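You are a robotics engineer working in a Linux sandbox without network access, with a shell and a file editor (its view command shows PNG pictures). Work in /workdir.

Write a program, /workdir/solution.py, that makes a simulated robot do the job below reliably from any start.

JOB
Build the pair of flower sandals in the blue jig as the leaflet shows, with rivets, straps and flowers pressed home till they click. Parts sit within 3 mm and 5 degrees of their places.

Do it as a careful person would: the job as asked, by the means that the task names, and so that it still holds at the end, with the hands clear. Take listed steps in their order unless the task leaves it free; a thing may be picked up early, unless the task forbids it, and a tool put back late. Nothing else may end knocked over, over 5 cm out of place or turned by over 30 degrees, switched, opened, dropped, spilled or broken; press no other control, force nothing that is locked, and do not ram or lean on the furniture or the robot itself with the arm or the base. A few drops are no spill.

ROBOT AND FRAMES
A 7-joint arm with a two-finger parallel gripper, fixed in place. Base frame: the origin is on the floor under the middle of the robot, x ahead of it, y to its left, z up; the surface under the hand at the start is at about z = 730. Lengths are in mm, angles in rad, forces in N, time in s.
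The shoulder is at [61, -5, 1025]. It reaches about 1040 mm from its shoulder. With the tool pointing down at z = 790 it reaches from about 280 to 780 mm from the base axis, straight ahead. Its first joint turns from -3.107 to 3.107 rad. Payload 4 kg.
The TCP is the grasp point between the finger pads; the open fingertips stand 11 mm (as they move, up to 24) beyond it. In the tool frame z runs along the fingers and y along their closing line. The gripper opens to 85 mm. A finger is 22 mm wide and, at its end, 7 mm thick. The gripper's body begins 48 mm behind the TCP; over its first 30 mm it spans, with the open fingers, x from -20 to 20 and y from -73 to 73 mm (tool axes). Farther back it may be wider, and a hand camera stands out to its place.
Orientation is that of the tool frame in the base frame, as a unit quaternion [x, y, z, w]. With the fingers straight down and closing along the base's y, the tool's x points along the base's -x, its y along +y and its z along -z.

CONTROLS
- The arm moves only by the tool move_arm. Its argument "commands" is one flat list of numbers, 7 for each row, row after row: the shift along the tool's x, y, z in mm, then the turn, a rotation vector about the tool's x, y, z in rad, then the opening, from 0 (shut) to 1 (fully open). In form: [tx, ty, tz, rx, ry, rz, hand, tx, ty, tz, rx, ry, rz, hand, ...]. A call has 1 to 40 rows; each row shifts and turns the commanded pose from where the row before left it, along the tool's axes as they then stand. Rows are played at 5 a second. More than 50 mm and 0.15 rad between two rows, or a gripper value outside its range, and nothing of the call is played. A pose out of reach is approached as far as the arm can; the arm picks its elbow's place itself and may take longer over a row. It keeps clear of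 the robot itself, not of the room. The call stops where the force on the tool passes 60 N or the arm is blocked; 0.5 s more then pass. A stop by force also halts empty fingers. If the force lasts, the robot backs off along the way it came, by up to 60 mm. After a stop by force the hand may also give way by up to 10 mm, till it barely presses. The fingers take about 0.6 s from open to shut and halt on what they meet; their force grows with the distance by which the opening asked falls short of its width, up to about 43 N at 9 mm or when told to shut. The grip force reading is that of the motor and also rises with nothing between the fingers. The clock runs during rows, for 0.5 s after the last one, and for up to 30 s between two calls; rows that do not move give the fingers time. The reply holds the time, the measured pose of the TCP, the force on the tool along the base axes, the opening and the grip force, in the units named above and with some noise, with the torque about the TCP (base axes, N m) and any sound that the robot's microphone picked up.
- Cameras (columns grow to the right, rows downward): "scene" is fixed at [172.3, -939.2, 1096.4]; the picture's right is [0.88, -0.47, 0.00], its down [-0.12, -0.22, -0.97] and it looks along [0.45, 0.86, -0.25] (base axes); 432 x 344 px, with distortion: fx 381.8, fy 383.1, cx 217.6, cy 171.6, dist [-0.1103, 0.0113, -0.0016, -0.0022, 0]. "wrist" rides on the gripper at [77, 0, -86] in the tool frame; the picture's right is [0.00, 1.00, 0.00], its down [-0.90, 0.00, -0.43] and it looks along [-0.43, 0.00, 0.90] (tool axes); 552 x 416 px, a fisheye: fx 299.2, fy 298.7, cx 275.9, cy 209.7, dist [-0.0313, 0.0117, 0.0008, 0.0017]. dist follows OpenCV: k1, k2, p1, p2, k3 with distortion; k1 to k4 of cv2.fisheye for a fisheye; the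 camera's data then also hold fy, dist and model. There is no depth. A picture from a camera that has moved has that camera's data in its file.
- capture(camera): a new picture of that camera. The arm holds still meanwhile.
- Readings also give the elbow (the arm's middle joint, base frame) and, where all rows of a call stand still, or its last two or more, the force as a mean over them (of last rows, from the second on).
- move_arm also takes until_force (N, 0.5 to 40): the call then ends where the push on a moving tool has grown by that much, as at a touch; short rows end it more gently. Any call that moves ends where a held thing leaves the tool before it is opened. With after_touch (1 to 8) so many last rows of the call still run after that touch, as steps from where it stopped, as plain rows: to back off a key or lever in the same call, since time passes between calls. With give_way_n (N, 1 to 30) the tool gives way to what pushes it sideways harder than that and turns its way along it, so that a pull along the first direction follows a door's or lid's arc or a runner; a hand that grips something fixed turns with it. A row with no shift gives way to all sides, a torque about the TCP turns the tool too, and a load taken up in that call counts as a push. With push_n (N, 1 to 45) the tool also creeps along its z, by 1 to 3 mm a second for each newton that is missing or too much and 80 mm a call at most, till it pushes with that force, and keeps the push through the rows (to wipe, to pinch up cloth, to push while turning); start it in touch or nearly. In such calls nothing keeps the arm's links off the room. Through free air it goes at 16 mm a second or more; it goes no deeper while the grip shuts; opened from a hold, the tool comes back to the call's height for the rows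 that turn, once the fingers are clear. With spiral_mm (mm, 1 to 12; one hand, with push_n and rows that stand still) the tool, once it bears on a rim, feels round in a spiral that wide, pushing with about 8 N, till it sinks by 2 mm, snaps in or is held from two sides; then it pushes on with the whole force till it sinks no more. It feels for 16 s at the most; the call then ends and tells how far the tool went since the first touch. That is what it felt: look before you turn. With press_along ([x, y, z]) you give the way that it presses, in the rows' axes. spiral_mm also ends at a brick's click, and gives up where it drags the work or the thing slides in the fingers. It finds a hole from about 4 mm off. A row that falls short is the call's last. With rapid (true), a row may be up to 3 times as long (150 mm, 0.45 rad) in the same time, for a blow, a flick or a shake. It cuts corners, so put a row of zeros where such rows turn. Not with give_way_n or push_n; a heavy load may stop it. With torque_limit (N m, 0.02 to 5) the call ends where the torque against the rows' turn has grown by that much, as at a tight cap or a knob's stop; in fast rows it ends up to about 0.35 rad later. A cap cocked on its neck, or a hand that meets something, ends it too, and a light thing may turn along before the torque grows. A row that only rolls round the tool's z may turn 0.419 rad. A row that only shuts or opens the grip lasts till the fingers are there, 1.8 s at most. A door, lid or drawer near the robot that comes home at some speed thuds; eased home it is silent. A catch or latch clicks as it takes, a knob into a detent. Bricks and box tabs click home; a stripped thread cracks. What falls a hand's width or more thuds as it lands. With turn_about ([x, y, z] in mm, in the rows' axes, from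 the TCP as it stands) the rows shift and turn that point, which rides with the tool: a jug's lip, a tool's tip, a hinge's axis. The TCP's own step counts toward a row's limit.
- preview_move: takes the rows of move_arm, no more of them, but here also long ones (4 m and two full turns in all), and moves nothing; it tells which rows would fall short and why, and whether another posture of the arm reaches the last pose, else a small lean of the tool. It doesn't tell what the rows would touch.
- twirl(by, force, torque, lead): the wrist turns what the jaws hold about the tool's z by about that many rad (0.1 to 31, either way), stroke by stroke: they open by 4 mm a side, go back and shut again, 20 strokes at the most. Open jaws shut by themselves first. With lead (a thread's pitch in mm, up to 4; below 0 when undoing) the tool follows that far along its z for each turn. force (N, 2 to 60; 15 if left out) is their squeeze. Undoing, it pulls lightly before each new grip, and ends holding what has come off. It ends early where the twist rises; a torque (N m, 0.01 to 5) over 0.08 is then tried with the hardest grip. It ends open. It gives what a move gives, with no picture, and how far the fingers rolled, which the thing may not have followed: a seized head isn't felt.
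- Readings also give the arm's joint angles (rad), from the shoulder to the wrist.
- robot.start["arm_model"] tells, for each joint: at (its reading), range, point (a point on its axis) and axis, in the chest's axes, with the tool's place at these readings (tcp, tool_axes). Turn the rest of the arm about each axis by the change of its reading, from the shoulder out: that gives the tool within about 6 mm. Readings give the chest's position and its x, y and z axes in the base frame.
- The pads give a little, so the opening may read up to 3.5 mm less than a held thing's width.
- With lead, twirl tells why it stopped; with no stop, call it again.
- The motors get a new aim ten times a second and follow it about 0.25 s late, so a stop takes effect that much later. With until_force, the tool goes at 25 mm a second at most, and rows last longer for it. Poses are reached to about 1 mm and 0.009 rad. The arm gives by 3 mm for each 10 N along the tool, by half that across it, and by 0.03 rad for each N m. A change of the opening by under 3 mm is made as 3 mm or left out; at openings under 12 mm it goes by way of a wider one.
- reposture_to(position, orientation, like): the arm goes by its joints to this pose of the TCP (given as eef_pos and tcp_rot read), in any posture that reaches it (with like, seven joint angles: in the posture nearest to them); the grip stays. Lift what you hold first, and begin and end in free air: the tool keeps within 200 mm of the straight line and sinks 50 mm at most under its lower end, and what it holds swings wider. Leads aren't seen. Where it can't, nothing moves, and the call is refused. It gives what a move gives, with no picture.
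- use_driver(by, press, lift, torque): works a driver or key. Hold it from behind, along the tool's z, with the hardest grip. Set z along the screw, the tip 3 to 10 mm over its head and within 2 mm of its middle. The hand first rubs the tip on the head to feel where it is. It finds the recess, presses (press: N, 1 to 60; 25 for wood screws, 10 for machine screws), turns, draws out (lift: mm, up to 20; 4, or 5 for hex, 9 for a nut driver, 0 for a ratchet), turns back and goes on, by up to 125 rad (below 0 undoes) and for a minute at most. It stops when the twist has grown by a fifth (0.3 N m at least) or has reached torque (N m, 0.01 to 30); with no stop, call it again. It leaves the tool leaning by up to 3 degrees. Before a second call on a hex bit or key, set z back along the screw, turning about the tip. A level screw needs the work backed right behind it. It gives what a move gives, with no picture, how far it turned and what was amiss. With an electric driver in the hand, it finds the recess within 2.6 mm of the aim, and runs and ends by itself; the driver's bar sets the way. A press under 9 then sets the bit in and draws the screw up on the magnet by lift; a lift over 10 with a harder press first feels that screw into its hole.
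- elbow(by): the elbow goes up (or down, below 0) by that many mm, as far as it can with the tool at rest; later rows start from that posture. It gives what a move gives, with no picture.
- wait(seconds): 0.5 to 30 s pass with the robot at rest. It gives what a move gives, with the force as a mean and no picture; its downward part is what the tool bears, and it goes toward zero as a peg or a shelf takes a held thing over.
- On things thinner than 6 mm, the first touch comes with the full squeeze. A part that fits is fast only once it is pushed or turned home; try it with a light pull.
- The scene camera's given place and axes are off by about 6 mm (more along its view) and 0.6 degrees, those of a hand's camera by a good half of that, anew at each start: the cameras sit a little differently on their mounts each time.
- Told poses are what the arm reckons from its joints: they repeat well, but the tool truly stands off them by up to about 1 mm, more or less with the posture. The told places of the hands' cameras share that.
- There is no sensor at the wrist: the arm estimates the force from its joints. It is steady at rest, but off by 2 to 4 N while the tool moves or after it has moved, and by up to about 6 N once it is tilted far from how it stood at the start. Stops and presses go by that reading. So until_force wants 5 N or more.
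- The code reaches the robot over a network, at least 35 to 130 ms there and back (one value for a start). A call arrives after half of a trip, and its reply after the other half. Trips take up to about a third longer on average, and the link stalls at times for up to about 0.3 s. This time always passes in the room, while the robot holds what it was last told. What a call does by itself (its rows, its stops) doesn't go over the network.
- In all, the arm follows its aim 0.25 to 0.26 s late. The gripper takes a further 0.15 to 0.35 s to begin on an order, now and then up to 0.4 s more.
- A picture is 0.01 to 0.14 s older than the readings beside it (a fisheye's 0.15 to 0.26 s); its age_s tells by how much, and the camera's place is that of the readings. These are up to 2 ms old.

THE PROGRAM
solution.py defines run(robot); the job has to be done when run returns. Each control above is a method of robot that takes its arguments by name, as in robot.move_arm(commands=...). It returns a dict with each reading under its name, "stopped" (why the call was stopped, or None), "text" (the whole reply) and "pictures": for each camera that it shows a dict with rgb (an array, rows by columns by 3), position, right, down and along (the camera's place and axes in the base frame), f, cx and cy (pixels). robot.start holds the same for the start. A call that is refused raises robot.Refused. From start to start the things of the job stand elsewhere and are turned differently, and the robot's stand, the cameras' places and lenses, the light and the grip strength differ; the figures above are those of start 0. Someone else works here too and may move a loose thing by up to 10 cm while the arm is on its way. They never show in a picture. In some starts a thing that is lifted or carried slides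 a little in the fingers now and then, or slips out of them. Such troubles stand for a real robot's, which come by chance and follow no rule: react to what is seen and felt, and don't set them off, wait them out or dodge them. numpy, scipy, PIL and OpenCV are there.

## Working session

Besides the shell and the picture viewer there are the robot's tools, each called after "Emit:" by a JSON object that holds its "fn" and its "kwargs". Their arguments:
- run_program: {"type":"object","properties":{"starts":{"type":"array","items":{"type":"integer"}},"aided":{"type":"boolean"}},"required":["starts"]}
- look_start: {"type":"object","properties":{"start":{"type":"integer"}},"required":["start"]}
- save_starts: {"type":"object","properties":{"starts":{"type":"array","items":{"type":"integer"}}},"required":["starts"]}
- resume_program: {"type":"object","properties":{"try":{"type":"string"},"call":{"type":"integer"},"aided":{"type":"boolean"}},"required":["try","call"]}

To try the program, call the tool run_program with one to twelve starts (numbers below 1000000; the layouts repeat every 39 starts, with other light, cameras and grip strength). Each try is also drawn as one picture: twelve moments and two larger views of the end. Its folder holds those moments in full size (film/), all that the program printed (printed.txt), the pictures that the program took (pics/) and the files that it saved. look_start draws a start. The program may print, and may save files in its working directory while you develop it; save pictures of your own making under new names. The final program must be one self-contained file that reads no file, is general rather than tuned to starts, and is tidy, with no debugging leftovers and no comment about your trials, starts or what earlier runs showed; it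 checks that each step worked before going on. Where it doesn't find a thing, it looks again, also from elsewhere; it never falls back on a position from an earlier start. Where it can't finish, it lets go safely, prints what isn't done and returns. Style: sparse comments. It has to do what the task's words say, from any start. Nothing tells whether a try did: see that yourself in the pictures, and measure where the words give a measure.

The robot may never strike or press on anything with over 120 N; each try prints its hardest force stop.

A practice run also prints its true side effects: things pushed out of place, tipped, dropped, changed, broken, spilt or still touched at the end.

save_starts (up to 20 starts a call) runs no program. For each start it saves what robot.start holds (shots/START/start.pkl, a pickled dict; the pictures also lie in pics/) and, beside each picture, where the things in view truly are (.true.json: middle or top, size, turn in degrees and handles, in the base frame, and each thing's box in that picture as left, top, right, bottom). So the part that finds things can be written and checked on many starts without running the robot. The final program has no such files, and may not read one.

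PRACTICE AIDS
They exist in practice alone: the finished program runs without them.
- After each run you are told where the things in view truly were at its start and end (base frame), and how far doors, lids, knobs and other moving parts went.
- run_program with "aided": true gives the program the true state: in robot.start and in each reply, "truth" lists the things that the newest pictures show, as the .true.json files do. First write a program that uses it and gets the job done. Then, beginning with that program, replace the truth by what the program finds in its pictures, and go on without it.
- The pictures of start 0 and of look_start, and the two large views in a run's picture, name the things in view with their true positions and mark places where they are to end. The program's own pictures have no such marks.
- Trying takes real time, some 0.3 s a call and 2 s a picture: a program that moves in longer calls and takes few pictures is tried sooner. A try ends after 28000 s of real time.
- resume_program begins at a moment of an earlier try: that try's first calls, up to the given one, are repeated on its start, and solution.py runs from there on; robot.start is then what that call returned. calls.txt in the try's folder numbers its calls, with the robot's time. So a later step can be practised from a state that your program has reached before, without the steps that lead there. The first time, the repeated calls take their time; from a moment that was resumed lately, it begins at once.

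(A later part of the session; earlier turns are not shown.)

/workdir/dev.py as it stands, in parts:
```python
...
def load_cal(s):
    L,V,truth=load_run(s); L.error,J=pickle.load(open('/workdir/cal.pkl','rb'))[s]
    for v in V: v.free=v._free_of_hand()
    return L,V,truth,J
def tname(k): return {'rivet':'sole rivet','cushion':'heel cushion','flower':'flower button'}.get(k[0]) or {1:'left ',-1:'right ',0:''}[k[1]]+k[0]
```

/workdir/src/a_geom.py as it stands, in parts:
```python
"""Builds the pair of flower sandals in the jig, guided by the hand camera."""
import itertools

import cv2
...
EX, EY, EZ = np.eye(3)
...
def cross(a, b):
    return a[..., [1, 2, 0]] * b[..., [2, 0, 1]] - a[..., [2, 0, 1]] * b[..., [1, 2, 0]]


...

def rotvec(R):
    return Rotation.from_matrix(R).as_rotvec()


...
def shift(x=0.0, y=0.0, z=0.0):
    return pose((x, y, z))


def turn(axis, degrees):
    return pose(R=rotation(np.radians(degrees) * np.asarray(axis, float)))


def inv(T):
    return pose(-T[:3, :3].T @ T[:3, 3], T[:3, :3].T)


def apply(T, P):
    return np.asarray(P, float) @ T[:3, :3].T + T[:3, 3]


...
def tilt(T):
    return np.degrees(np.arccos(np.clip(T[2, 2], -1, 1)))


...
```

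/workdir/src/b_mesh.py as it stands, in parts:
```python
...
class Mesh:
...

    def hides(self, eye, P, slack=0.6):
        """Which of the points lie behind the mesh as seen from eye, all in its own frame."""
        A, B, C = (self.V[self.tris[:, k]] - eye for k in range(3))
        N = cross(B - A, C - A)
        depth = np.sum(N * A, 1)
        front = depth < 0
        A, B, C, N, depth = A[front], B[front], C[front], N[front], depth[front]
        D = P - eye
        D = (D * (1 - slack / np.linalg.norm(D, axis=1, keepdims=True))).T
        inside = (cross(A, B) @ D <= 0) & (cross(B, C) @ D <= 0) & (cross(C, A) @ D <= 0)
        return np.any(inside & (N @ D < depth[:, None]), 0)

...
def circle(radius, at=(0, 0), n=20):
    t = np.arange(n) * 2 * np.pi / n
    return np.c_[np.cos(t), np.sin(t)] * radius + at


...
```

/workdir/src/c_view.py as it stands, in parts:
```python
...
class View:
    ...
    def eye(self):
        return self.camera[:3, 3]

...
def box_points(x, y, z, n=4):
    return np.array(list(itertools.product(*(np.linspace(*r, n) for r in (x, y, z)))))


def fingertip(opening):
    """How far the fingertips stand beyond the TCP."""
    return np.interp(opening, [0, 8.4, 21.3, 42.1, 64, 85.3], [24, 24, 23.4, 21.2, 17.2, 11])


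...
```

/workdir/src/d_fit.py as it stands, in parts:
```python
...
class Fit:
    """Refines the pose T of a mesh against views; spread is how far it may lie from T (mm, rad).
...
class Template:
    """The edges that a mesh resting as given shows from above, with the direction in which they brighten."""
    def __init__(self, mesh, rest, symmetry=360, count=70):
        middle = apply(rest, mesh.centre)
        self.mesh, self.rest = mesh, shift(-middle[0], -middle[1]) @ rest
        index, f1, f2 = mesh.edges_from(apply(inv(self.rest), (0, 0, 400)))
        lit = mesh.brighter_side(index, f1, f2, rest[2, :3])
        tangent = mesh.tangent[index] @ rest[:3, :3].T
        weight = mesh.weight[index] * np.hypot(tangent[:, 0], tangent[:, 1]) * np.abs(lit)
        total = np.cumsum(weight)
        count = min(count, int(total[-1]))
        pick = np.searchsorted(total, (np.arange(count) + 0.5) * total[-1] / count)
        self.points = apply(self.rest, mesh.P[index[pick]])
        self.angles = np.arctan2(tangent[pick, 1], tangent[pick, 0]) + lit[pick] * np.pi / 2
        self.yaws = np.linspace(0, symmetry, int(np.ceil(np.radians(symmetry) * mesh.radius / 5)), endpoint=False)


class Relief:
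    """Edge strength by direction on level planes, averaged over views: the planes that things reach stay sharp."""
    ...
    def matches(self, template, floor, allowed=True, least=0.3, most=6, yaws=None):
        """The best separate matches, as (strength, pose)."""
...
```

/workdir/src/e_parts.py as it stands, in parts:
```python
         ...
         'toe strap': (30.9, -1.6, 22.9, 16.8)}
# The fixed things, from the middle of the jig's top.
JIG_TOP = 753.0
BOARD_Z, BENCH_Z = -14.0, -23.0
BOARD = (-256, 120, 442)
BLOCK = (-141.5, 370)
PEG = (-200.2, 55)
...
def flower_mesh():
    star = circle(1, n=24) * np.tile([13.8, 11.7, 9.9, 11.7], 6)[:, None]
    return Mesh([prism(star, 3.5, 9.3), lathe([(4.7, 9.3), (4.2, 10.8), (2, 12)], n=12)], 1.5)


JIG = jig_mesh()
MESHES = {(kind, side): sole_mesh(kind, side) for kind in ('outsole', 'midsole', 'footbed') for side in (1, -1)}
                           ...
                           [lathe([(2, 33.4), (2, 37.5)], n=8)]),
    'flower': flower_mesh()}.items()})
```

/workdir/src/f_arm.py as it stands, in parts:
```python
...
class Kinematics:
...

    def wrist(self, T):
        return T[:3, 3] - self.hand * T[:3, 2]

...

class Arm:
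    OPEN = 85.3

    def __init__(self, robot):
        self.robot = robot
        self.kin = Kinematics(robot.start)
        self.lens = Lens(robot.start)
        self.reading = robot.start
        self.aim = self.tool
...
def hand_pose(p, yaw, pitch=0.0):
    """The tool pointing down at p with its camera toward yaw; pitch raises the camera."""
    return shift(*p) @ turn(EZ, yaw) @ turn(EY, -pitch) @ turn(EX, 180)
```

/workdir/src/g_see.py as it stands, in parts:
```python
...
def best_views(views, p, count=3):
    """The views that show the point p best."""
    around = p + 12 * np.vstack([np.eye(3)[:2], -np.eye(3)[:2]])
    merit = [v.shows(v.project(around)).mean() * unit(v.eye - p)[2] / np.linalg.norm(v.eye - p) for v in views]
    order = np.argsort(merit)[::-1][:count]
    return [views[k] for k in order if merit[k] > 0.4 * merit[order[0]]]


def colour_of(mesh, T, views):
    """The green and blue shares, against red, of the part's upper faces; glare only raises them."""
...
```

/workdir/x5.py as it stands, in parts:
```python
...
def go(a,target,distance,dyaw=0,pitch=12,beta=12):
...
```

View /workdir/v/a.png

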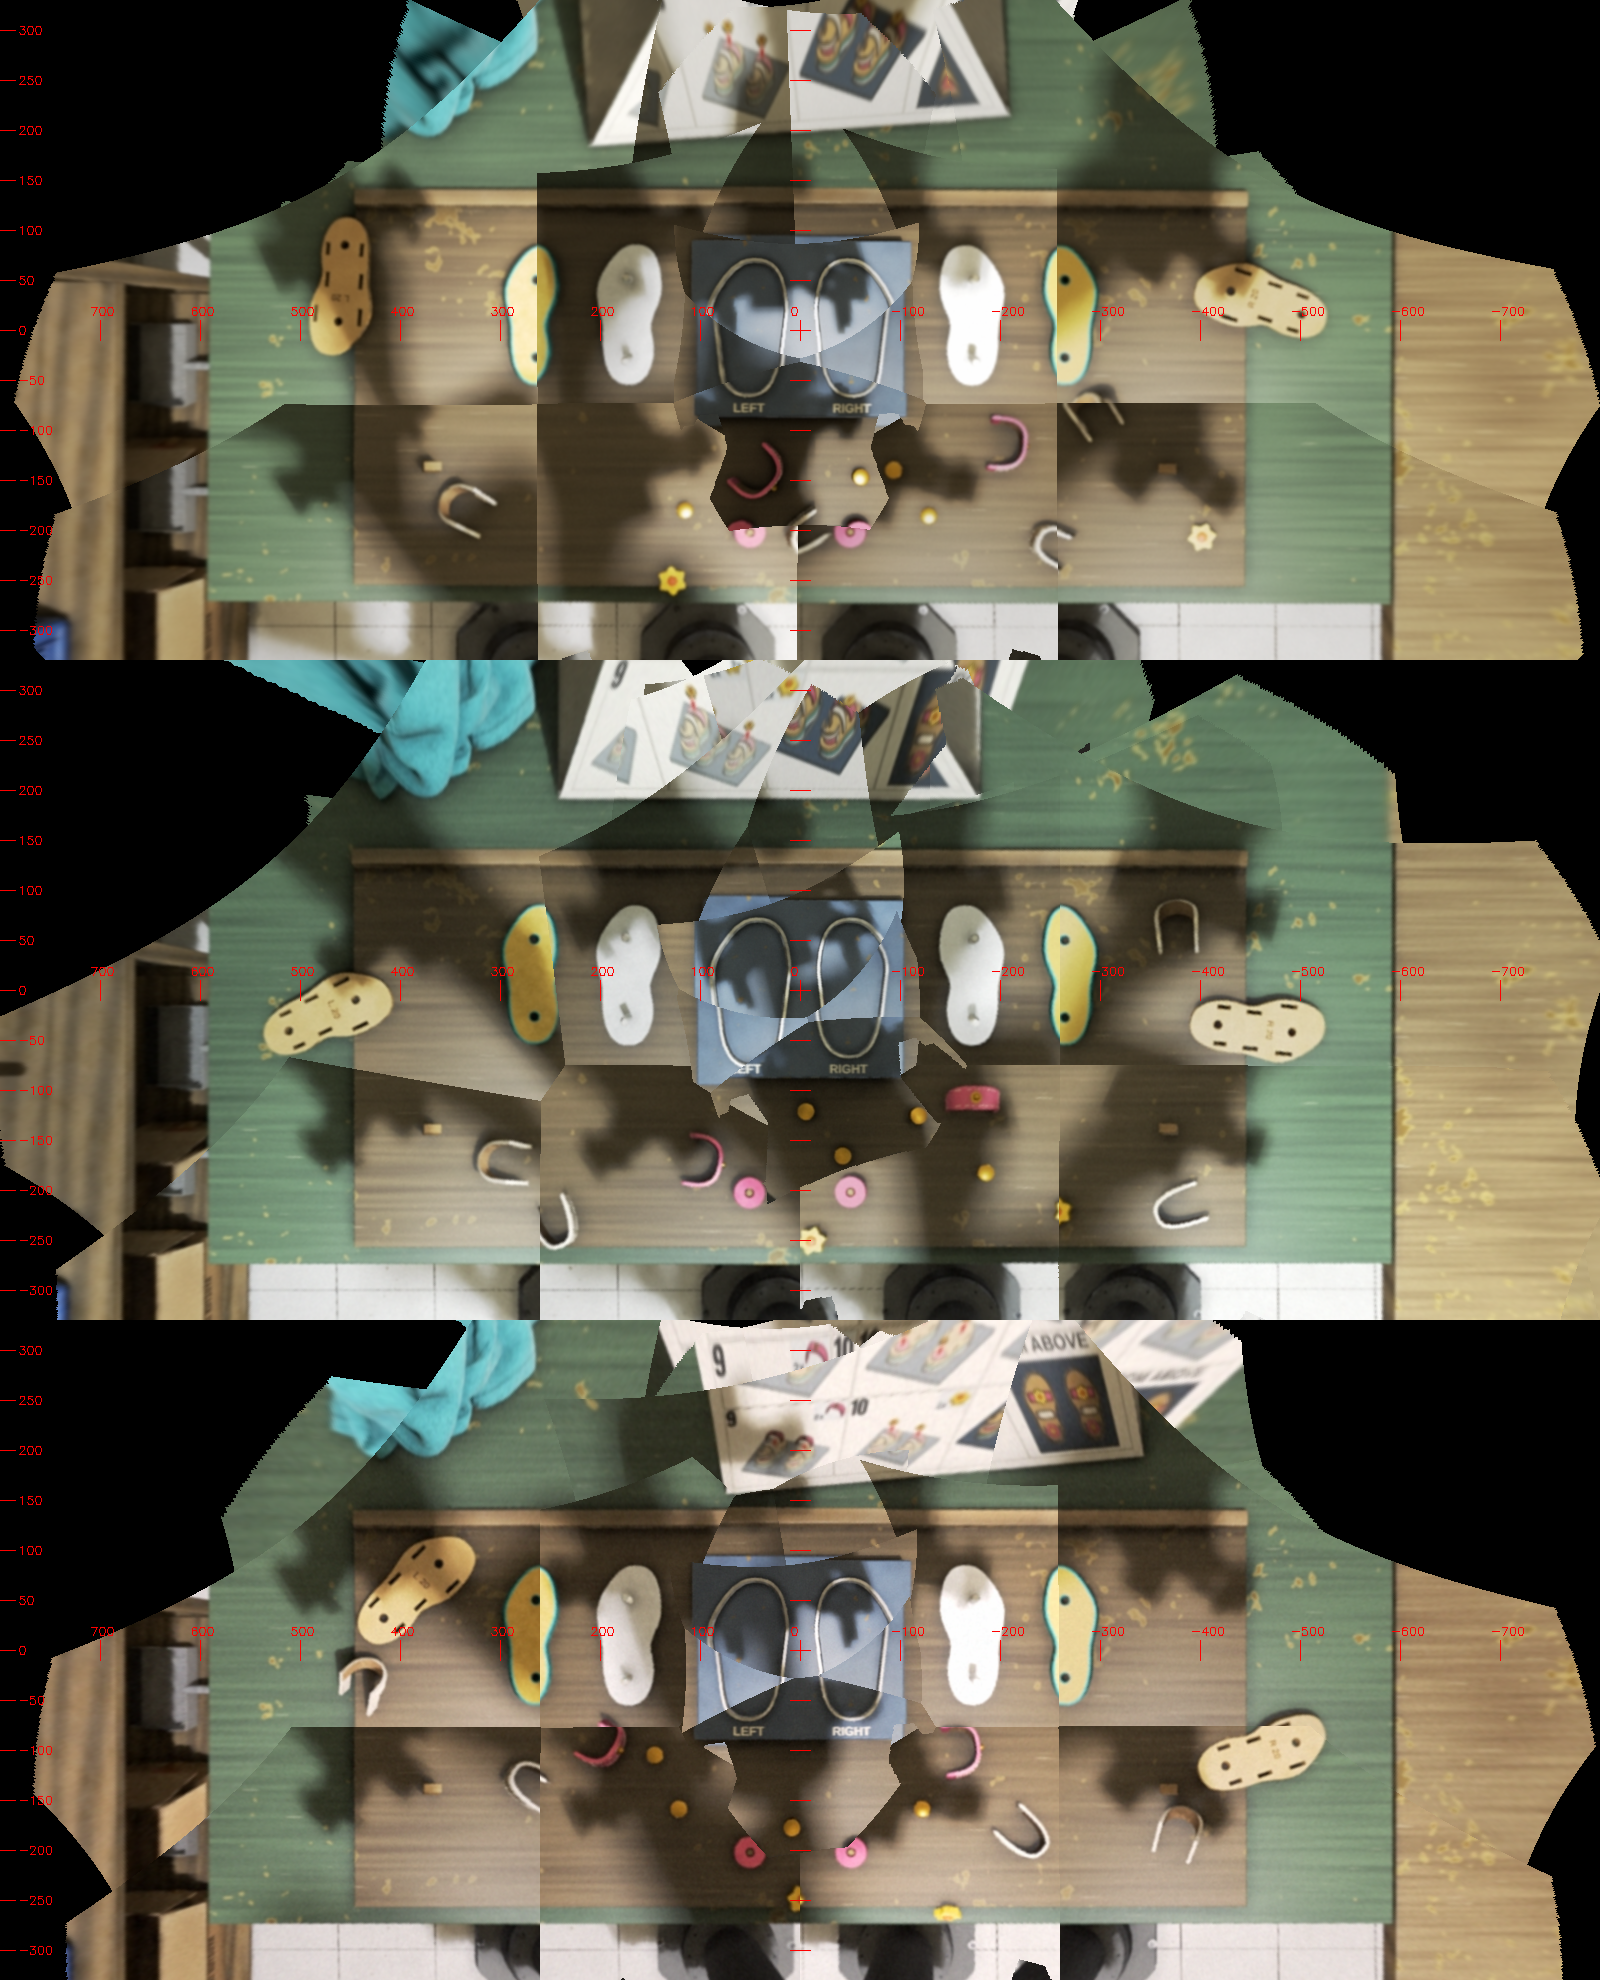

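```bash
cd /workdir && python3 - <<'E'
s=open('src/a_geom.py').read()
s=s.replace('''def rotvec(R):''','''def rotations(axis, angles):
    K = np.cross(np.eye(3), axis)
    angles = np.asarray(angles, float)[..., None, None]
    return np.eye(3) + np.sin(angles) * K + (1 - np.cos(angles)) * (K @ K)


def rotvec(R):''')
s=s.replace("import itertools\n","import functools\nimport itertools\n")
open('src/a_geom.py','w').write(s)

s=open('src/b_mesh.py').read()
s=s.replace('''    def hides(self, eye, P, slack=0.6):''','''    @functools.cached_property
    def surface(self):
        """Points spread over the faces, about one to the square millimetre."""
        A, B, C = (self.V[self.tris[:, k]] for k in range(3))
        total = np.cumsum(np.linalg.norm(cross(B - A, C - A), axis=1) / 2)
        n = np.arange(int(total[-1]))
        face = np.searchsorted(total, n)
        u, v = np.sqrt(n * 0.7548777 % 1)[:, None], (n * 0.5698403 % 1)[:, None]
        return np.vstack([A[face] * (1 - u) + u * (B[face] * v + C[face] * (1 - v)), self.P])

    def hides(self, eye, P, slack=0.6):''')
open('src/b_mesh.py','w').write(s)

s=open('src/f_arm.py').read()
a=s.index("    def wrist(self, T):"); b=s.index("class Arm:")
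s=s[:a]+'''    def postures(self, T):
        """For each of the poses T, an easy posture with the elbow up and its awkwardness (infinite: out of reach)."""
        w = T[:, :3, 3] - self.hand * T[:, :3, 2] - self.shoulder
        cosine = (np.sum(w * w, 1) - self.upper ** 2 - self.fore ** 2) / (2 * self.upper * self.fore)
        q3, q4 = np.broadcast_arrays(np.array([0, 0.4, -0.4, 0.8, -0.8])[:, None], np.arccos(np.clip(cosine, -1, 1)))
        x, y, z = self.fore * np.sin(q4) * np.cos(q3), -self.fore * np.sin(q4) * np.sin(q3), self.upper + self.fore * np.cos(q4)
        q2 = np.arccos(np.clip(w[:, 2] / np.hypot(x, z), -1, 1)) - np.arctan2(x, z)
        q1 = np.arctan2(w[:, 1], w[:, 0]) - np.arctan2(y, x * np.cos(q2) + z * np.sin(q2))
        arm = rotations(EZ, q1) @ rotations(EY, q2) @ rotations(-EZ, q3) @ rotations(EY, q4)
        rest = arm.swapaxes(-1, -2) @ (T[:, :3, :3] @ self.upright[:3, :3].T)
        bend = np.arccos(np.clip(rest[..., 2, 2], -1, 1))
        q = np.concatenate([np.stack([q1, q2, q3, q4, -np.arctan2(s * rest[..., 1, 2], s * rest[..., 0, 2]), s * bend,
                                      -np.arctan2(s * rest[..., 2, 1], -s * rest[..., 2, 0])], -1) for s in (1, -1)])
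        size = np.abs(q)
        cost = (size[..., 2] + 4 * np.maximum(0, 0.35 - size[..., 5]) + 4 * np.maximum(0, size[..., 5] - 1.7)
                + 3 * np.maximum(0, size[..., 6] - 2.5) + 0.5 * np.maximum(0, size[..., 4] - 1.2)
                + 4 * np.maximum(0, 0.55 - q[..., 3]) + 5 * np.maximum(0, q[..., 3] - 2.2))
        cost[np.any(size > [2.2, 2.0, 1, 2.44, 1.9, 1.92, 2.88], -1) | (cosine > 0.972)] = np.inf
        best, rows = cost.argmin(0), np.arange(len(T))
        return q[best, rows], cost[best, rows]


'''+s[b:]
open('src/f_arm.py','w').write(s)

s=open('src/e_parts.py').read()
s=s.replace("# The fixed things, from","# The fixed things, from")
s=s.rstrip()+'''


class Kind:
    """What is known about a sort of part.

    rests: how it can lie, as tilts back about y; turns: how many turns about z look alike (0: round);
    patches: where the pads may take it, as (x, half length, z low, z high); short: how far above its seat it is let go."""

    def __init__(self, count, rests, turns, patches, short, squeeze=4.5, clicks=False, width=None):
        self.count, self.rests, self.turns, self.patches = count, rests, turns, patches
        self.short, self.squeeze, self.clicks, self.width = short, squeeze, clicks, width


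SOLE_PATCHES = [(-12, 6, 0, 8), (-28, 6, 0, 8), (27, 6, 0, 8)]
KINDS = {
    'outsole': Kind(1, [0], 1, SOLE_PATCHES, 3.0, squeeze=3.5),
    'midsole': Kind(1, [0], 1, SOLE_PATCHES, 1.0, squeeze=3.5),
    'footbed': Kind(1, [0], 1, SOLE_PATCHES, 1.0, squeeze=6),
    'cushion': Kind(2, [0], 0, [(0, 1, 0, 4)], 1.8, squeeze=3.5, width=29),
    'rivet': Kind(4, [0], 0, [(0, 1, 0, 6.5)], 1.3, clicks=True, width=15.9),
    'heel strap': Kind(2, [50], 1, [(0, 5.5, 6, 36)], 2.0, squeeze=5.5, clicks=True, width=38.6),
    'instep strap': Kind(2, [86, -86, 0], 2, [(0, 6.5, 0, 18)], 2.0, clicks=True, width=37.6),
    'toe strap': Kind(2, [86, -86, 0], 2, [(0, 7, 0, 15)], 2.0, clicks=True, width=49.1),
    'flower': Kind(2, [0], 6, [(0, 1, 3.5, 9.3)], 1.3, clicks=True, width=24.8)}


def resting(mesh, degrees):
    """The pose of a mesh that lies tilted back by that much, with its middle over the origin."""
    T = turn(EY, -degrees)
    return shift(*-apply(T, mesh.centre)[:2], -apply(T, mesh.V)[:, 2].min()) @ T


class Part:
    def __init__(self, key, T, evidence=0.0):
        self.key, self.pose, self.evidence = key, T, evidence
        self.name, self.kind, self.mesh = key[0], KINDS[key[0]], MESHES[key]

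    @property
    def centre(self):
        return apply(self.pose, self.mesh.centre)


'''
s=s.replace("flower_mesh()}.items()})\n\n\nclass Kind","flower_mesh()}.items()})\n\n\nclass Kind")
open('src/e_parts.py','w').write(s+'')
s=open('src/d_fit.py').read()
s=s.replace('''        middle = apply(rest, mesh.centre)
        self.mesh, self.rest = mesh, shift(-middle[0], -middle[1]) @ rest
''','''        self.mesh, self.rest = mesh, rest
''')
open('src/d_fit.py','w').write(s)
E
cat > src/g_table.py <<'E'
# ---------------------------------------------------------------- the bench

class Table:
    """The fixed things, the jig and the parts, and the heights that they make up."""
    LOW, HIGH = np.array([-480, -720]), np.array([320, 720])

    def __init__(self, jig):
        self.origin, self.jig = jig[:3, 3].copy(), jig
        self.loose, self.fitted = [], []
        self.board, self.bench = self.origin[2] + BOARD_Z, self.origin[2] + BENCH_Z
        x, y = np.meshgrid(*(np.arange(a, b) for a, b in zip(self.LOW, self.HIGH)), indexing='ij')
        z = np.where((x >= BOARD[0]) & (x <= BOARD[1] + 12) & (abs(y) <= BOARD[2]), BOARD_Z, BENCH_Z)
        self.ground = (z + self.origin[2]).astype(np.float32)
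        z[(x >= BOARD[1] - 2) & (z == BOARD_Z)] += 16
        z[(abs(x - BLOCK[0]) < 5) & (abs(abs(y) - BLOCK[1]) < 9)] += 26
        z[np.hypot(x - PEG[0], abs(y) - PEG[1]) < 10.5] += 8
        z[np.hypot(x - PEG[0], abs(y) - PEG[1]) < 4] += 5
        z += np.clip((x - 148) * 3.5, 0, np.where(abs(y) < 380, 330, 70))
        z[y > 595], z[y < -590] = 500, 0
        self.fixed = (z + self.origin[2]).astype(np.float32)

    def cell(self, P):
        ij = np.clip(P[..., :2] - (self.origin[:2] + self.LOW - 0.5), 0, self.HIGH - self.LOW - 1).astype(np.int32)
        return ij[..., 0], ij[..., 1]

    def paint(self, heights, mesh, T):
        P = apply(T, mesh.surface)
        P = P[np.argsort(P[:, 2])]
        heights[self.cell(P)] = np.maximum(heights[self.cell(P)], P[:, 2])

    def heights(self, without=None):
        heights = self.fixed.copy()
        self.paint(heights, JIG, self.jig)
        for part in self.loose + self.fitted:
            if part is not without:
                self.paint(heights, part.mesh, part.pose)
        return heights

    def flat_under(self, part, margin=3):
        """The level of the even ground under the part, or None where it lies over an edge."""
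        P = apply(part.pose, part.mesh.V)
        levels = np.concatenate([self.ground[self.cell(P + d)] for d in margin * np.vstack([np.eye(3)[:2], -np.eye(3)[:2]])])
        return float(levels[0]) if np.ptp(levels) < 1 else None


@functools.cache
def hand_points():
    """Points on the hand as (place, share of the half width, share of the gap, share of the fingertip), fingers first."""
    def grid(xs, ys, zs):
        return list(itertools.product(xs, ys, zs))

    fingers, body = [], []
    for s in (1, -1):
        for out in (0, 1 / 3, 2 / 3, 1):
            fingers += [(x, s * 7.5 * out, z, s, s * out, 1) for x, _, z in
                        grid((-11, -5.5, 0, 5.5, 11), [0], [0]) + grid((-11, 11), [0], (-5, -11, -18, -25, -32, -39))]
        fingers += [(x, s * y, z, s, s, 1) for x, _, z in grid((-8, -3, 3, 8), [0], (-7, -14, -22, -32)) for y in [min(14, 9.5 - z / 4)]]
        fingers += [(x, s * y, z, s, s, 1) for x, y, z in grid((-14, -7, 0, 7, 14), (0, 7, 14, 21), [-42])]
        body += [(x, s * y, z, s, s, 1) for x, y, z in grid((-14, 0, 14), (0, 13, 27), [-54])]
        body += [(x, s * y, z, s / 2, s / 2, 0) for x, y, z in grid((-18, 0, 18), (0, 16, 32, 48), (-48, -62, -76))]
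    fixed = [(*xy, z) for z in np.arange(-74, -330, -17) for xy in circle(43, n=16)]
    fixed += grid((55, 70, 85, 100), (-16, 0, 16), (-78, -98, -118)) + grid((55, 70, 86), np.linspace(-45, 45, 7), (-142, -160, -178, -196))
    return np.array(fingers + body + [(*p, 0, 0, 0) for p in fixed], np.float32), len(fingers)


class Room:
    """Tests poses of the hand and of parts against the heights."""

    def __init__(self, table, without=None):
        self.table, self.heights = table, table.heights(without)
        self.near = cv2.dilate(self.heights, np.ones((3, 3), np.uint8))
        self.wide = cv2.dilate(self.heights, cv2.getStructuringElement(cv2.MORPH_ELLIPSE, (19, 19)))

    def hand(self, T, width, gap, roomy=False):
        """How high the hand clears things at each pose T, while it closes by gap a side to width."""
        table, n = hand_points()
        width = np.broadcast_to(width, len(T)).astype(np.float32)
        P = np.repeat(table[None, :, :3], len(T), 0)
        P[..., 1] += width[:, None] / 2 * table[:, 3] + gap * table[:, 4]
        P[..., 2] += fingertip(width)[:, None] * table[:, 5]
        P = P @ T[:, :3, :3].swapaxes(1, 2).astype(np.float32) + T[:, None, :3, 3].astype(np.float32)
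        fingers = P[:, :n, 2] - (self.wide if roomy else self.near)[self.table.cell(P[:, :n])]
        return np.minimum(fingers.min(1), (P[:, n:, 2] - self.wide[self.table.cell(P[:, n:])]).min(1) - 4)

    def part(self, mesh, T):
        P = apply(T, mesh.surface[::7])
        return np.min(P[:, 2] - self.wide[self.table.cell(P)])

    def spots(self, radius, near, shoulder, count):
        """Bare places on the board, within easy reach."""
        table = self.table
        bare = cv2.distanceTransform((np.abs(self.heights - table.board) < 0.5).astype(np.uint8), cv2.DIST_L2, 5)[::5, ::5]
        xy = np.stack(np.meshgrid(*(np.arange(a, b, 5) for a, b in zip(table.LOW, table.HIGH)), indexing='ij'), -1) + table.origin[:2]
        reach = np.linalg.norm(xy - shoulder[:2], axis=2)
        merit = (np.minimum(bare - radius, 55) - 0.03 * np.linalg.norm(xy - near[:2], axis=2)
                 - 0.25 * np.maximum(np.abs(reach - 520) - 40, 0))
        merit[bare < 0.5 * radius + 12] = -np.inf
        found = []
        while len(found) < count and np.isfinite(merit.max()):
            found.append(xy[np.unravel_index(merit.argmax(), merit.shape)])
            merit[np.linalg.norm(xy - found[-1], axis=2) < 90] = -np.inf
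        return found


E
cat > src/i_plan.py <<'E'
# ---------------------------------------------------------------- grasps and regrasps

WIDE_GAP, TIGHT_GAP = 8.0, 4.0


class Grasps:
    """The ways to hold a part: tool poses in its frame, with their widths and how poor each is."""

    def __init__(self, key):
        kind, points = KINDS[key[0]], MESHES[key].surface[::3]
        spins = range(0, 360, 30) if kind.turns in (0, 6) else (0,)
        rows = []
        for (x, half, low, high), lean in itertools.product(kind.patches, range(-180, 180, 10 if kind.clicks and len(spins) == 1 else 15)):
            patch = box_points((x - half, x + half), (0, 0), (low, high), 9)[::-1]
            span = min(high - low, 14)
            for yaw, slide in itertools.product((0, 180), (0, -4, 4, -8, 8)):
                base = shift(x, 0, (low + high) / 2) @ turn(EY, lean) @ hand_pose((slide, 0, 0), yaw)
                on_pad, around = apply(inv(base), patch), apply(inv(base), points)
                for depth in np.arange(on_pad[:, 2].min() + 2.5, on_pad[:, 2].max() + 3, span / 6):
                    covered = np.mean((np.abs(on_pad[:, 0]) < 10.5) & (on_pad[:, 2] < depth) & (on_pad[:, 2] > depth - 36))
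                    between = around[(np.abs(around[:, 0]) < 11) & (around[:, 2] < depth) & (around[:, 2] > depth - 38), 1]
                    if covered * (high - low) < 2.4 or len(between) < 10:
                        continue
                    width = kind.width or np.ptp(between) + 0.4
                    offset = shift(0, 0 if kind.width else (between.max() + between.min()) / 2, depth - fingertip(width))
                    if width < 66 and not self._fouls(apply(inv(offset), around), width):
                        poor = 2.5 * max(0, 1 - covered * (high - low) / span) ** 2 + (slide / 10) ** 2 + 0.4 * (x != kind.patches[0][0])
                        rows += [(turn(EZ, spin) @ base @ offset, width, poor) for spin in spins]
        self.poses, self.widths, self.poor = (np.array(c) for c in zip(*rows))

    @staticmethod
    def _fouls(P, width):
        x, y, z = np.abs(P[:, 0]), np.abs(P[:, 1]), P[:, 2]
        return np.any((z < -68) | ((z < -42) & (x < -13 - 0.9 * z)) | ((z < fingertip(width) - 40) & (x < 21) & (y > width / 2 - 7)))


grasps_of = functools.cache(Grasps)


class Move:
    """One pick and put. The target is the part's pose at the end: in the jig if final, else on the board."""

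    def __init__(self, grasp, width, gap, target, final):
        self.grasp, self.width, self.gap, self.target, self.final = grasp, width, gap, target, final


class Planner:
    REGRASP = 4.0

    def __init__(self, kin, table, part, shunned=()):
        self.kin, self.part, self.room = kin, part, Room(table, part)
        self.grasps = grasps_of(part.key)
        self.poor = self.grasps.poor.copy()
        for G in shunned:
            self.poor += 3 * (np.abs(self.grasps.poses[:, :3, :3] - G[:3, :3]).max((1, 2)) < 0.1) * (
                np.linalg.norm(self.grasps.poses[:, :3, 3] - G[:3, 3], axis=1) < 10)

    def effort(self, T, among, steepest=68, lift=30):
        """What each grasp costs with the part at T (infinite where it can't be had), and the gap that it leaves."""
        cost, gaps = np.full(len(self.poor), np.inf), np.full(len(self.poor), TIGHT_GAP)
        index = np.flatnonzero(among)
        tools = T @ self.grasps.poses[index]
        pitch, roll = np.degrees(np.arccos(np.clip(-tools[:, 2, 2], -1, 1))), np.abs(tools[:, 2, 1])
        keep = (pitch < steepest) & (roll < 0.36)
        index, tools, extra = index[keep], tools[keep], ((pitch / 50) ** 3 + 8 * roll ** 2)[keep]
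        if len(index):
            extra += np.maximum(self.kin.postures(tools)[1], self.kin.postures(shift(z=lift) @ tools)[1])
            keep = np.isfinite(extra)
            index, tools, extra = index[keep], tools[keep], extra[keep]
        for k in range(0, len(index), 300):
            i, t, e = index[k:k + 300], tools[k:k + 300], extra[k:k + 300]
            fits = self.room.hand(t, self.grasps.widths[i], TIGHT_GAP) > 0.7
            i, t, e = i[fits], t[fits], e[fits]
            roomy = self.room.hand(t, self.grasps.widths[i], WIDE_GAP + 1) > 0.7
            cost[i], gaps[i] = e + 0.8 * ~roomy, np.where(roomy, WIDE_GAP, TIGHT_GAP)
        return cost, gaps

    def into_jig(self, goal, among):
        """The cost of each grasp at the goal, and which of the goal's look-alike poses it takes."""
        kind = self.part.kind
        poses = [goal @ turn(EZ, a) for a in np.linspace(0, 360, kind.turns or 12, endpoint=False)]
        costs = []
        for T in poses:
            tools = T @ self.grasps.poses
            facing = tools[:, :3, 0] @ goal[:3, 0]
            cost = self.effort(shift(z=kind.short) @ T, among & ((facing > 0.4) | (len(poses) < 3)), 33)[0]
            costs.append(cost + 12 * (1 + tools[:, 2, 2]) + 0.7 * (1 - facing))
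        return np.min(costs, 0), [poses[k] for k in np.argmin(costs, 0)]

    def stages(self, count):
        mesh, table = self.part.mesh, self.room.table
        for xy in self.room.spots(mesh.radius, (self.part.centre + table.origin) / 2, self.kin.shoulder, count):
            for rest, yaw in itertools.product(self.part.kind.rests, range(0, 360, 30)):
                T = shift(*xy, table.board) @ turn(EZ, yaw) @ resting(mesh, rest)
                if self.room.part(mesh, T) > -0.5:
                    yield T

    def plan(self, goal, direct=True, held=None):
        """The first move of the cheapest way to the goal, or None."""
        everything = np.ones(len(self.poor), bool)
        here, gaps = self.effort(self.part.pose, everything)
        here += self.poor
        if not np.isfinite(here).any():
            return None
        last, goals = self.into_jig(goal, everything)
        k = np.argmin(here + last)
        best, move = (here + last)[k] if direct else np.inf, Move(self.grasps.poses[k], self.grasps.widths[k], gaps[k], goals[k], True)
        for count in (2, 6):
            if best < self.REGRASP + 1 or (count > 2 and np.isfinite(best)):
                break
            stages = list(self.stages(count))
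            if not stages:
                break
            there = np.array([self.effort(T, everything)[0] for T in stages])
            onward = last
            for _ in range(3):
                value = np.min(there + self.poor + onward, 1) + self.REGRASP
                onward = np.minimum(last, np.min(there + value[:, None], 0))
            total = here + there + value[:, None]
            s, k = np.unravel_index(total.argmin(), total.shape)
            if total[s, k] < best:
                best, move = total[s, k], Move(self.grasps.poses[k], self.grasps.widths[k], gaps[k], stages[s], False)
        self.cost = best
        return move if np.isfinite(best) else None


E
git mv 2>/dev/null; mv src/g_see.py src/h_see.py
cat >> src/h_see.py <<'E'
def colour_fits(name, green, blue):
    yellow = green - blue
    if name in ('cushion', 'toe strap'):
        return green < 0.82 and yellow < 0.15
    if name in ('outsole', 'instep strap'):
        return green > 0.76 and blue > 0.52 and yellow < (0.25 if name == 'outsole' else 0.3)
    return green > 0.55 and yellow > {'rivet': 0.25, 'midsole': 0.2, 'heel strap': 0}.get(name, 0.1)


@functools.cache
def templates():
    """Each part in each way that it may lie: (key, template, the floors that it may lie on)."""
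    found = []
    for key, mesh in MESHES.items():
        kind = KINDS[key[0]]
        rests = [(r, 0) for r in kind.rests if r >= 0] + {'heel strap': [(0, 0)], 'flower': [(55, 0), (55, 30)]}.get(key[0], [])
        for rest, spin in rests:
            symmetry = 360 if rest else 360 / (kind.turns or 360)
            found.append((key, Template(mesh, resting(mesh, rest) @ turn(EZ, spin), symmetry, 100 if key[1] else 60)))
    return found


def judge(key, T, views, spread, sigmas=(3, 2, 1.5, 1.2), screens=()):
    """The part fitted from T, with its evidence: the length of outline found beyond what chance gives."""
    mesh = MESHES[key]
    fit = Fit(mesh, T, views, spread, sigmas, screens=screens)
    part = Part(key, fit.pose, (fit.score - 0.35) * fit.length)
    part.score = fit.score if fit.share > 0.4 and colour_fits(key[0], *colour_of(mesh, fit.pose, views)) else 0
    return part


def detect(table, views, low, high, known=()):
    """The loose parts that the views show between two corners, apart from the known ones."""
    low, high = np.maximum(low, table.origin[:2] + (-275, -580)), np.minimum(high, table.origin[:2] + (140, 580))
    relief = Relief(views, low - 70, high + 70)
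    inside = np.all((relief.xy >= low) & (relief.xy <= high), axis=2)
    taken = table.ground.copy()
    for mesh, T in [(JIG, table.jig)] + [(p.mesh, p.pose) for p in [*known, *table.fitted]]:
        table.paint(taken, mesh, T)
    taken = cv2.dilate(taken, np.ones((3, 3), np.uint8))
    under = taken[table.cell(relief.xy)]
    floors = [(table.board, np.abs(under - table.board) < 1), (table.board - 5, ndimage.minimum_filter(under, 9) < table.board - 1),
              (table.origin[2], np.abs(under - table.origin[2] - 2) < 3)]
    candidates = []
    for key, template in templates():
        for floor, allowed in floors + [(table.board + 8, floors[0][1])] * (key[0] == 'cushion'):
            if (allowed & inside).any():
                for _, T in relief.matches(template, floor, allowed & inside, 0.4, 2 * KINDS[key[0]].count + 2):
                    near = best_views(views, apply(T, template.mesh.centre))
                    candidates.append(judge(key, T, near, [4, 4, 3, 0.1, 0.1, 0.2] if KINDS[key[0]].turns else [4, 4, 2, 0.03, 0.03, 0.01]))
    found = []
    for part in sorted(candidates, key=lambda p: -p.evidence):
        P = apply(part.pose, part.mesh.surface)
        if part.score > 0.48 and np.mean(P[:, 2] < taken[table.cell(P)] - 3) < 0.2:
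            found.append(part)
            for d in ((0, 0, 4), (2, 0, 4), (-2, 0, 4), (0, 2, 4), (0, -2, 4)):
                table.paint(taken, part.mesh, shift(*d) @ part.pose)
    return found


E
cat > t8.py <<'E'
from dev import *
import collections
for s in map(int,sys.argv[1:]):
    L,V,truth,J=load_cal(s); t=time.time(); c=J[:3,3]; tb=Table(J)
    F=detect(tb,V[5:],c[:2]-2000,c[:2]+2000); n=collections.Counter(); out=[]
    for p in F:
        n[p.key]+=1
        tr=[t for t in truth if np.linalg.norm(p.centre[:2]-t['centre'][:2])<8]
        if n[p.key]>p.kind.count: out.append(f'extra {p.key} {p.score:.2f} {p.evidence:.0f} {(p.centre-c).round()}')
        elif p.score<.62: out.append(f'weak {p.key} {p.score:.2f} {(p.centre-c).round()} {tilt(p.pose):.0f}')
        if tr and (tr[0]['name']!=tname(p.key) or abs(tilt(p.pose)-tr[0]['tilt'])>5): out.append(f'WRONG {p.key} {tilt(p.pose):.0f} {tr[0]["name"]} {tr[0]["tilt"]}')
    out+=[f'MISSING {k}' for k in MESHES if n[k]<KINDS[k[0]].count]
    print(s,'%.1fs'%(time.time()-t),out); pickle.dump([(p.key,p.pose,p.evidence) for p in F],open(f'/tmp/f{s}.pkl','wb'))
E
python3 t8.py 0 2 3 4 5 6 7 8 & python3 t8.py 9 10 11 12 13 14 15 16; wait
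```

```text
0 13.3s ["WRONG ('footbed', 1) 3 left footbed 12", "weak ('rivet', 0) 0.56 [-179.  116.  -10.] 0", "weak ('rivet', 0) 0.51 [-185. -128.  -11.] 1"]
2 13.4s ["weak ('flower', 0) 0.60 [-262. -109.   -9.] 55", "extra ('rivet', 0) 0.50 9 [-59. 532. -15.]"]
3 13.9s ["extra ('rivet', 0) 0.51 10 [ 127. -438.   -9.]", "extra ('rivet', 0) 0.49 8 [-58. 533. -15.]"]
4 13.8s ["extra ('rivet', 0) 0.54 12 [-59. 531. -15.]"]
5 13.1s []
6 13.6s ["extra ('rivet', 0) 0.52 10 [-59. 533. -15.]", "extra ('rivet', 0) 0.49 8 [ 128. -438.   -9.]"]
7 14.0s []
8 13.5s ["extra ('rivet', 0) 0.51 10 [-58. 533. -15.]", "extra ('rivet', 0) 0.49 8 [ 128. -437.   -9.]"]
9 13.9s ["weak ('heel strap', 0) 0.55 [-120. -366.    2.] 4", "weak ('rivet', 0) 0.61 [-191.  107.  -11.] 0"]
10 13.5s ["extra ('rivet', 0) 0.50 9 [-59. 533. -15.]"]
11 13.5s ["extra ('rivet', 0) 0.53 11 [-59. 531. -15.]"]
12 13.9s ["extra ('rivet', 0) 0.53 11 [-59. 530. -15.]"]
13 13.7s []
14 13.3s ["WRONG ('footbed', -1) 4 right footbed 11", "MISSING ('heel strap', 0)"]
15 14.0s ["weak ('flower', 0) 0.62 [-262. -147.  -11.] 50", "extra ('rivet', 0) 0.50 9 [-59. 533. -15.]"]
16 13.6s []
```

```bash
cd /workdir && ls -la . src && wc -l src/*.py
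```

```text
.:
total 200
drwxr-xr-x  8 agent agent  4096 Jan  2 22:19 .
drwxr-xr-x 22 root  root   4096 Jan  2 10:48 ..
-rw-r--r--  1 agent agent   192 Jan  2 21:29 build.py
-rw-r--r--  1 agent agent  5306 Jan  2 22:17 cal.pkl
-rw-r--r--  1 agent agent  1125 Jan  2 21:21 crops.py
-rw-r--r--  1 agent agent  2118 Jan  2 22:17 dev.py
-rw-r--r--  1 agent agent  1850 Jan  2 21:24 fit1.pkl
-rw-r--r--  1 agent agent  1384 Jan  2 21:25 fit2.pkl
-rw-r--r--  1 agent agent   839 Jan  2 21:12 geo.py
-rw-r--r--  1 agent agent  1460 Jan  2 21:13 kin.py
-rw-r--r--  1 agent agent  1339 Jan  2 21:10 lib0.py
-rw-r--r--  1 agent agent  1657 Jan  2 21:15 lib1.py
-rw-r--r--  1 agent agent  1103 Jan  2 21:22 o1.py
-rw-r--r--  1 agent agent   616 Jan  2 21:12 ov.py
drwxr-xr-x  2 agent agent  4096 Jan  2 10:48 pics
drwxr-xr-x 26 agent agent  4096 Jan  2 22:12 runs
-rw-r--r--  1 agent agent  6503 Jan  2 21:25 shapes.py
drwxr-xr-x 22 agent agent  4096 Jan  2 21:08 shots
-rw-r--r--  1 agent agent 29099 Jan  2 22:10 solution.py
drwxr-xr-x  2 agent agent  4096 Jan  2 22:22 src
drwxr-xr-x  3 agent agent  4096 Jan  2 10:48 start0
-rw-r--r--  1 agent agent   486 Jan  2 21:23 t1.py
-rw-r--r--  1 agent agent   828 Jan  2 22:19 t10.py
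-rw-r--r--  1 agent agent  1482 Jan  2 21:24 t2.py
-rw-r--r--  1 agent agent  1284 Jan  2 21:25 t3.py
-rw-r--r--  1 agent agent  2304 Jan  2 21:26 t4.py
-rw-r--r--  1 agent agent  1607 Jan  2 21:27 t5.py
-rw-r--r--  1 agent agent   651 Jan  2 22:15 t6.py
-rw-r--r--  1 agent agent   219 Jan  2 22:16 t7.py
-rw-r--r--  1 agent agent   913 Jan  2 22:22 t8.py
-rw-r--r--  1 agent agent   730 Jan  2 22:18 t9.py
-rw-r--r--  1 agent agent   580 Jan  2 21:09 tab.py
drwxr-xr-x  2 agent agent  4096 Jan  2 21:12 v
-rw-r--r--  1 agent agent   714 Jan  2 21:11 vw.py
-rw-r--r--  1 agent agent  1518 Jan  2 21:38 x0.py
-rw-r--r--  1 agent agent  1620 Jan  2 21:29 x1.py
-rw-r--r--  1 agent agent  1421 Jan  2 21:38 x2.py
-rw-r--r--  1 agent agent  1767 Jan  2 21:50 x3.py
-rw-r--r--  1 agent agent  3218 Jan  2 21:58 x4.py
-rw-r--r--  1 agent agent  1490 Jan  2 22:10 x5.py

src:
total 80
drwxr-xr-x 2 agent agent 4096 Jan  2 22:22 .
drwxr-xr-x 8 agent agent 4096 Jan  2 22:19 ..
-rw-r--r-- 1 agent agent 2226 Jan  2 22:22 a_geom.py
-rw-r--r-- 1 agent agent 5698 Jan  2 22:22 b_mesh.py
-rw-r--r-- 1 agent agent 4097 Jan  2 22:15 c_view.py
-rw-r--r-- 1 agent agent 9406 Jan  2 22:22 d_fit.py
-rw-r--r-- 1 agent agent 6091 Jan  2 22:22 e_parts.py
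-rw-r--r-- 1 agent agent 6814 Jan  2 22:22 f_arm.py
-rw-r--r-- 1 agent agent 5610 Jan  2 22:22 g_table.py
-rw-r--r-- 1 agent agent 6234 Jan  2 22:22 h_see.py
-rw-r--r-- 1 agent agent 6795 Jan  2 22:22 i_plan.py
   95 src/a_geom.py
  123 src/b_mesh.py
   96 src/c_view.py
  168 src/d_fit.py
  129 src/e_parts.py
  150 src/f_arm.py
  104 src/g_table.py
  118 src/h_see.py
  126 src/i_plan.py
 1109 total
```

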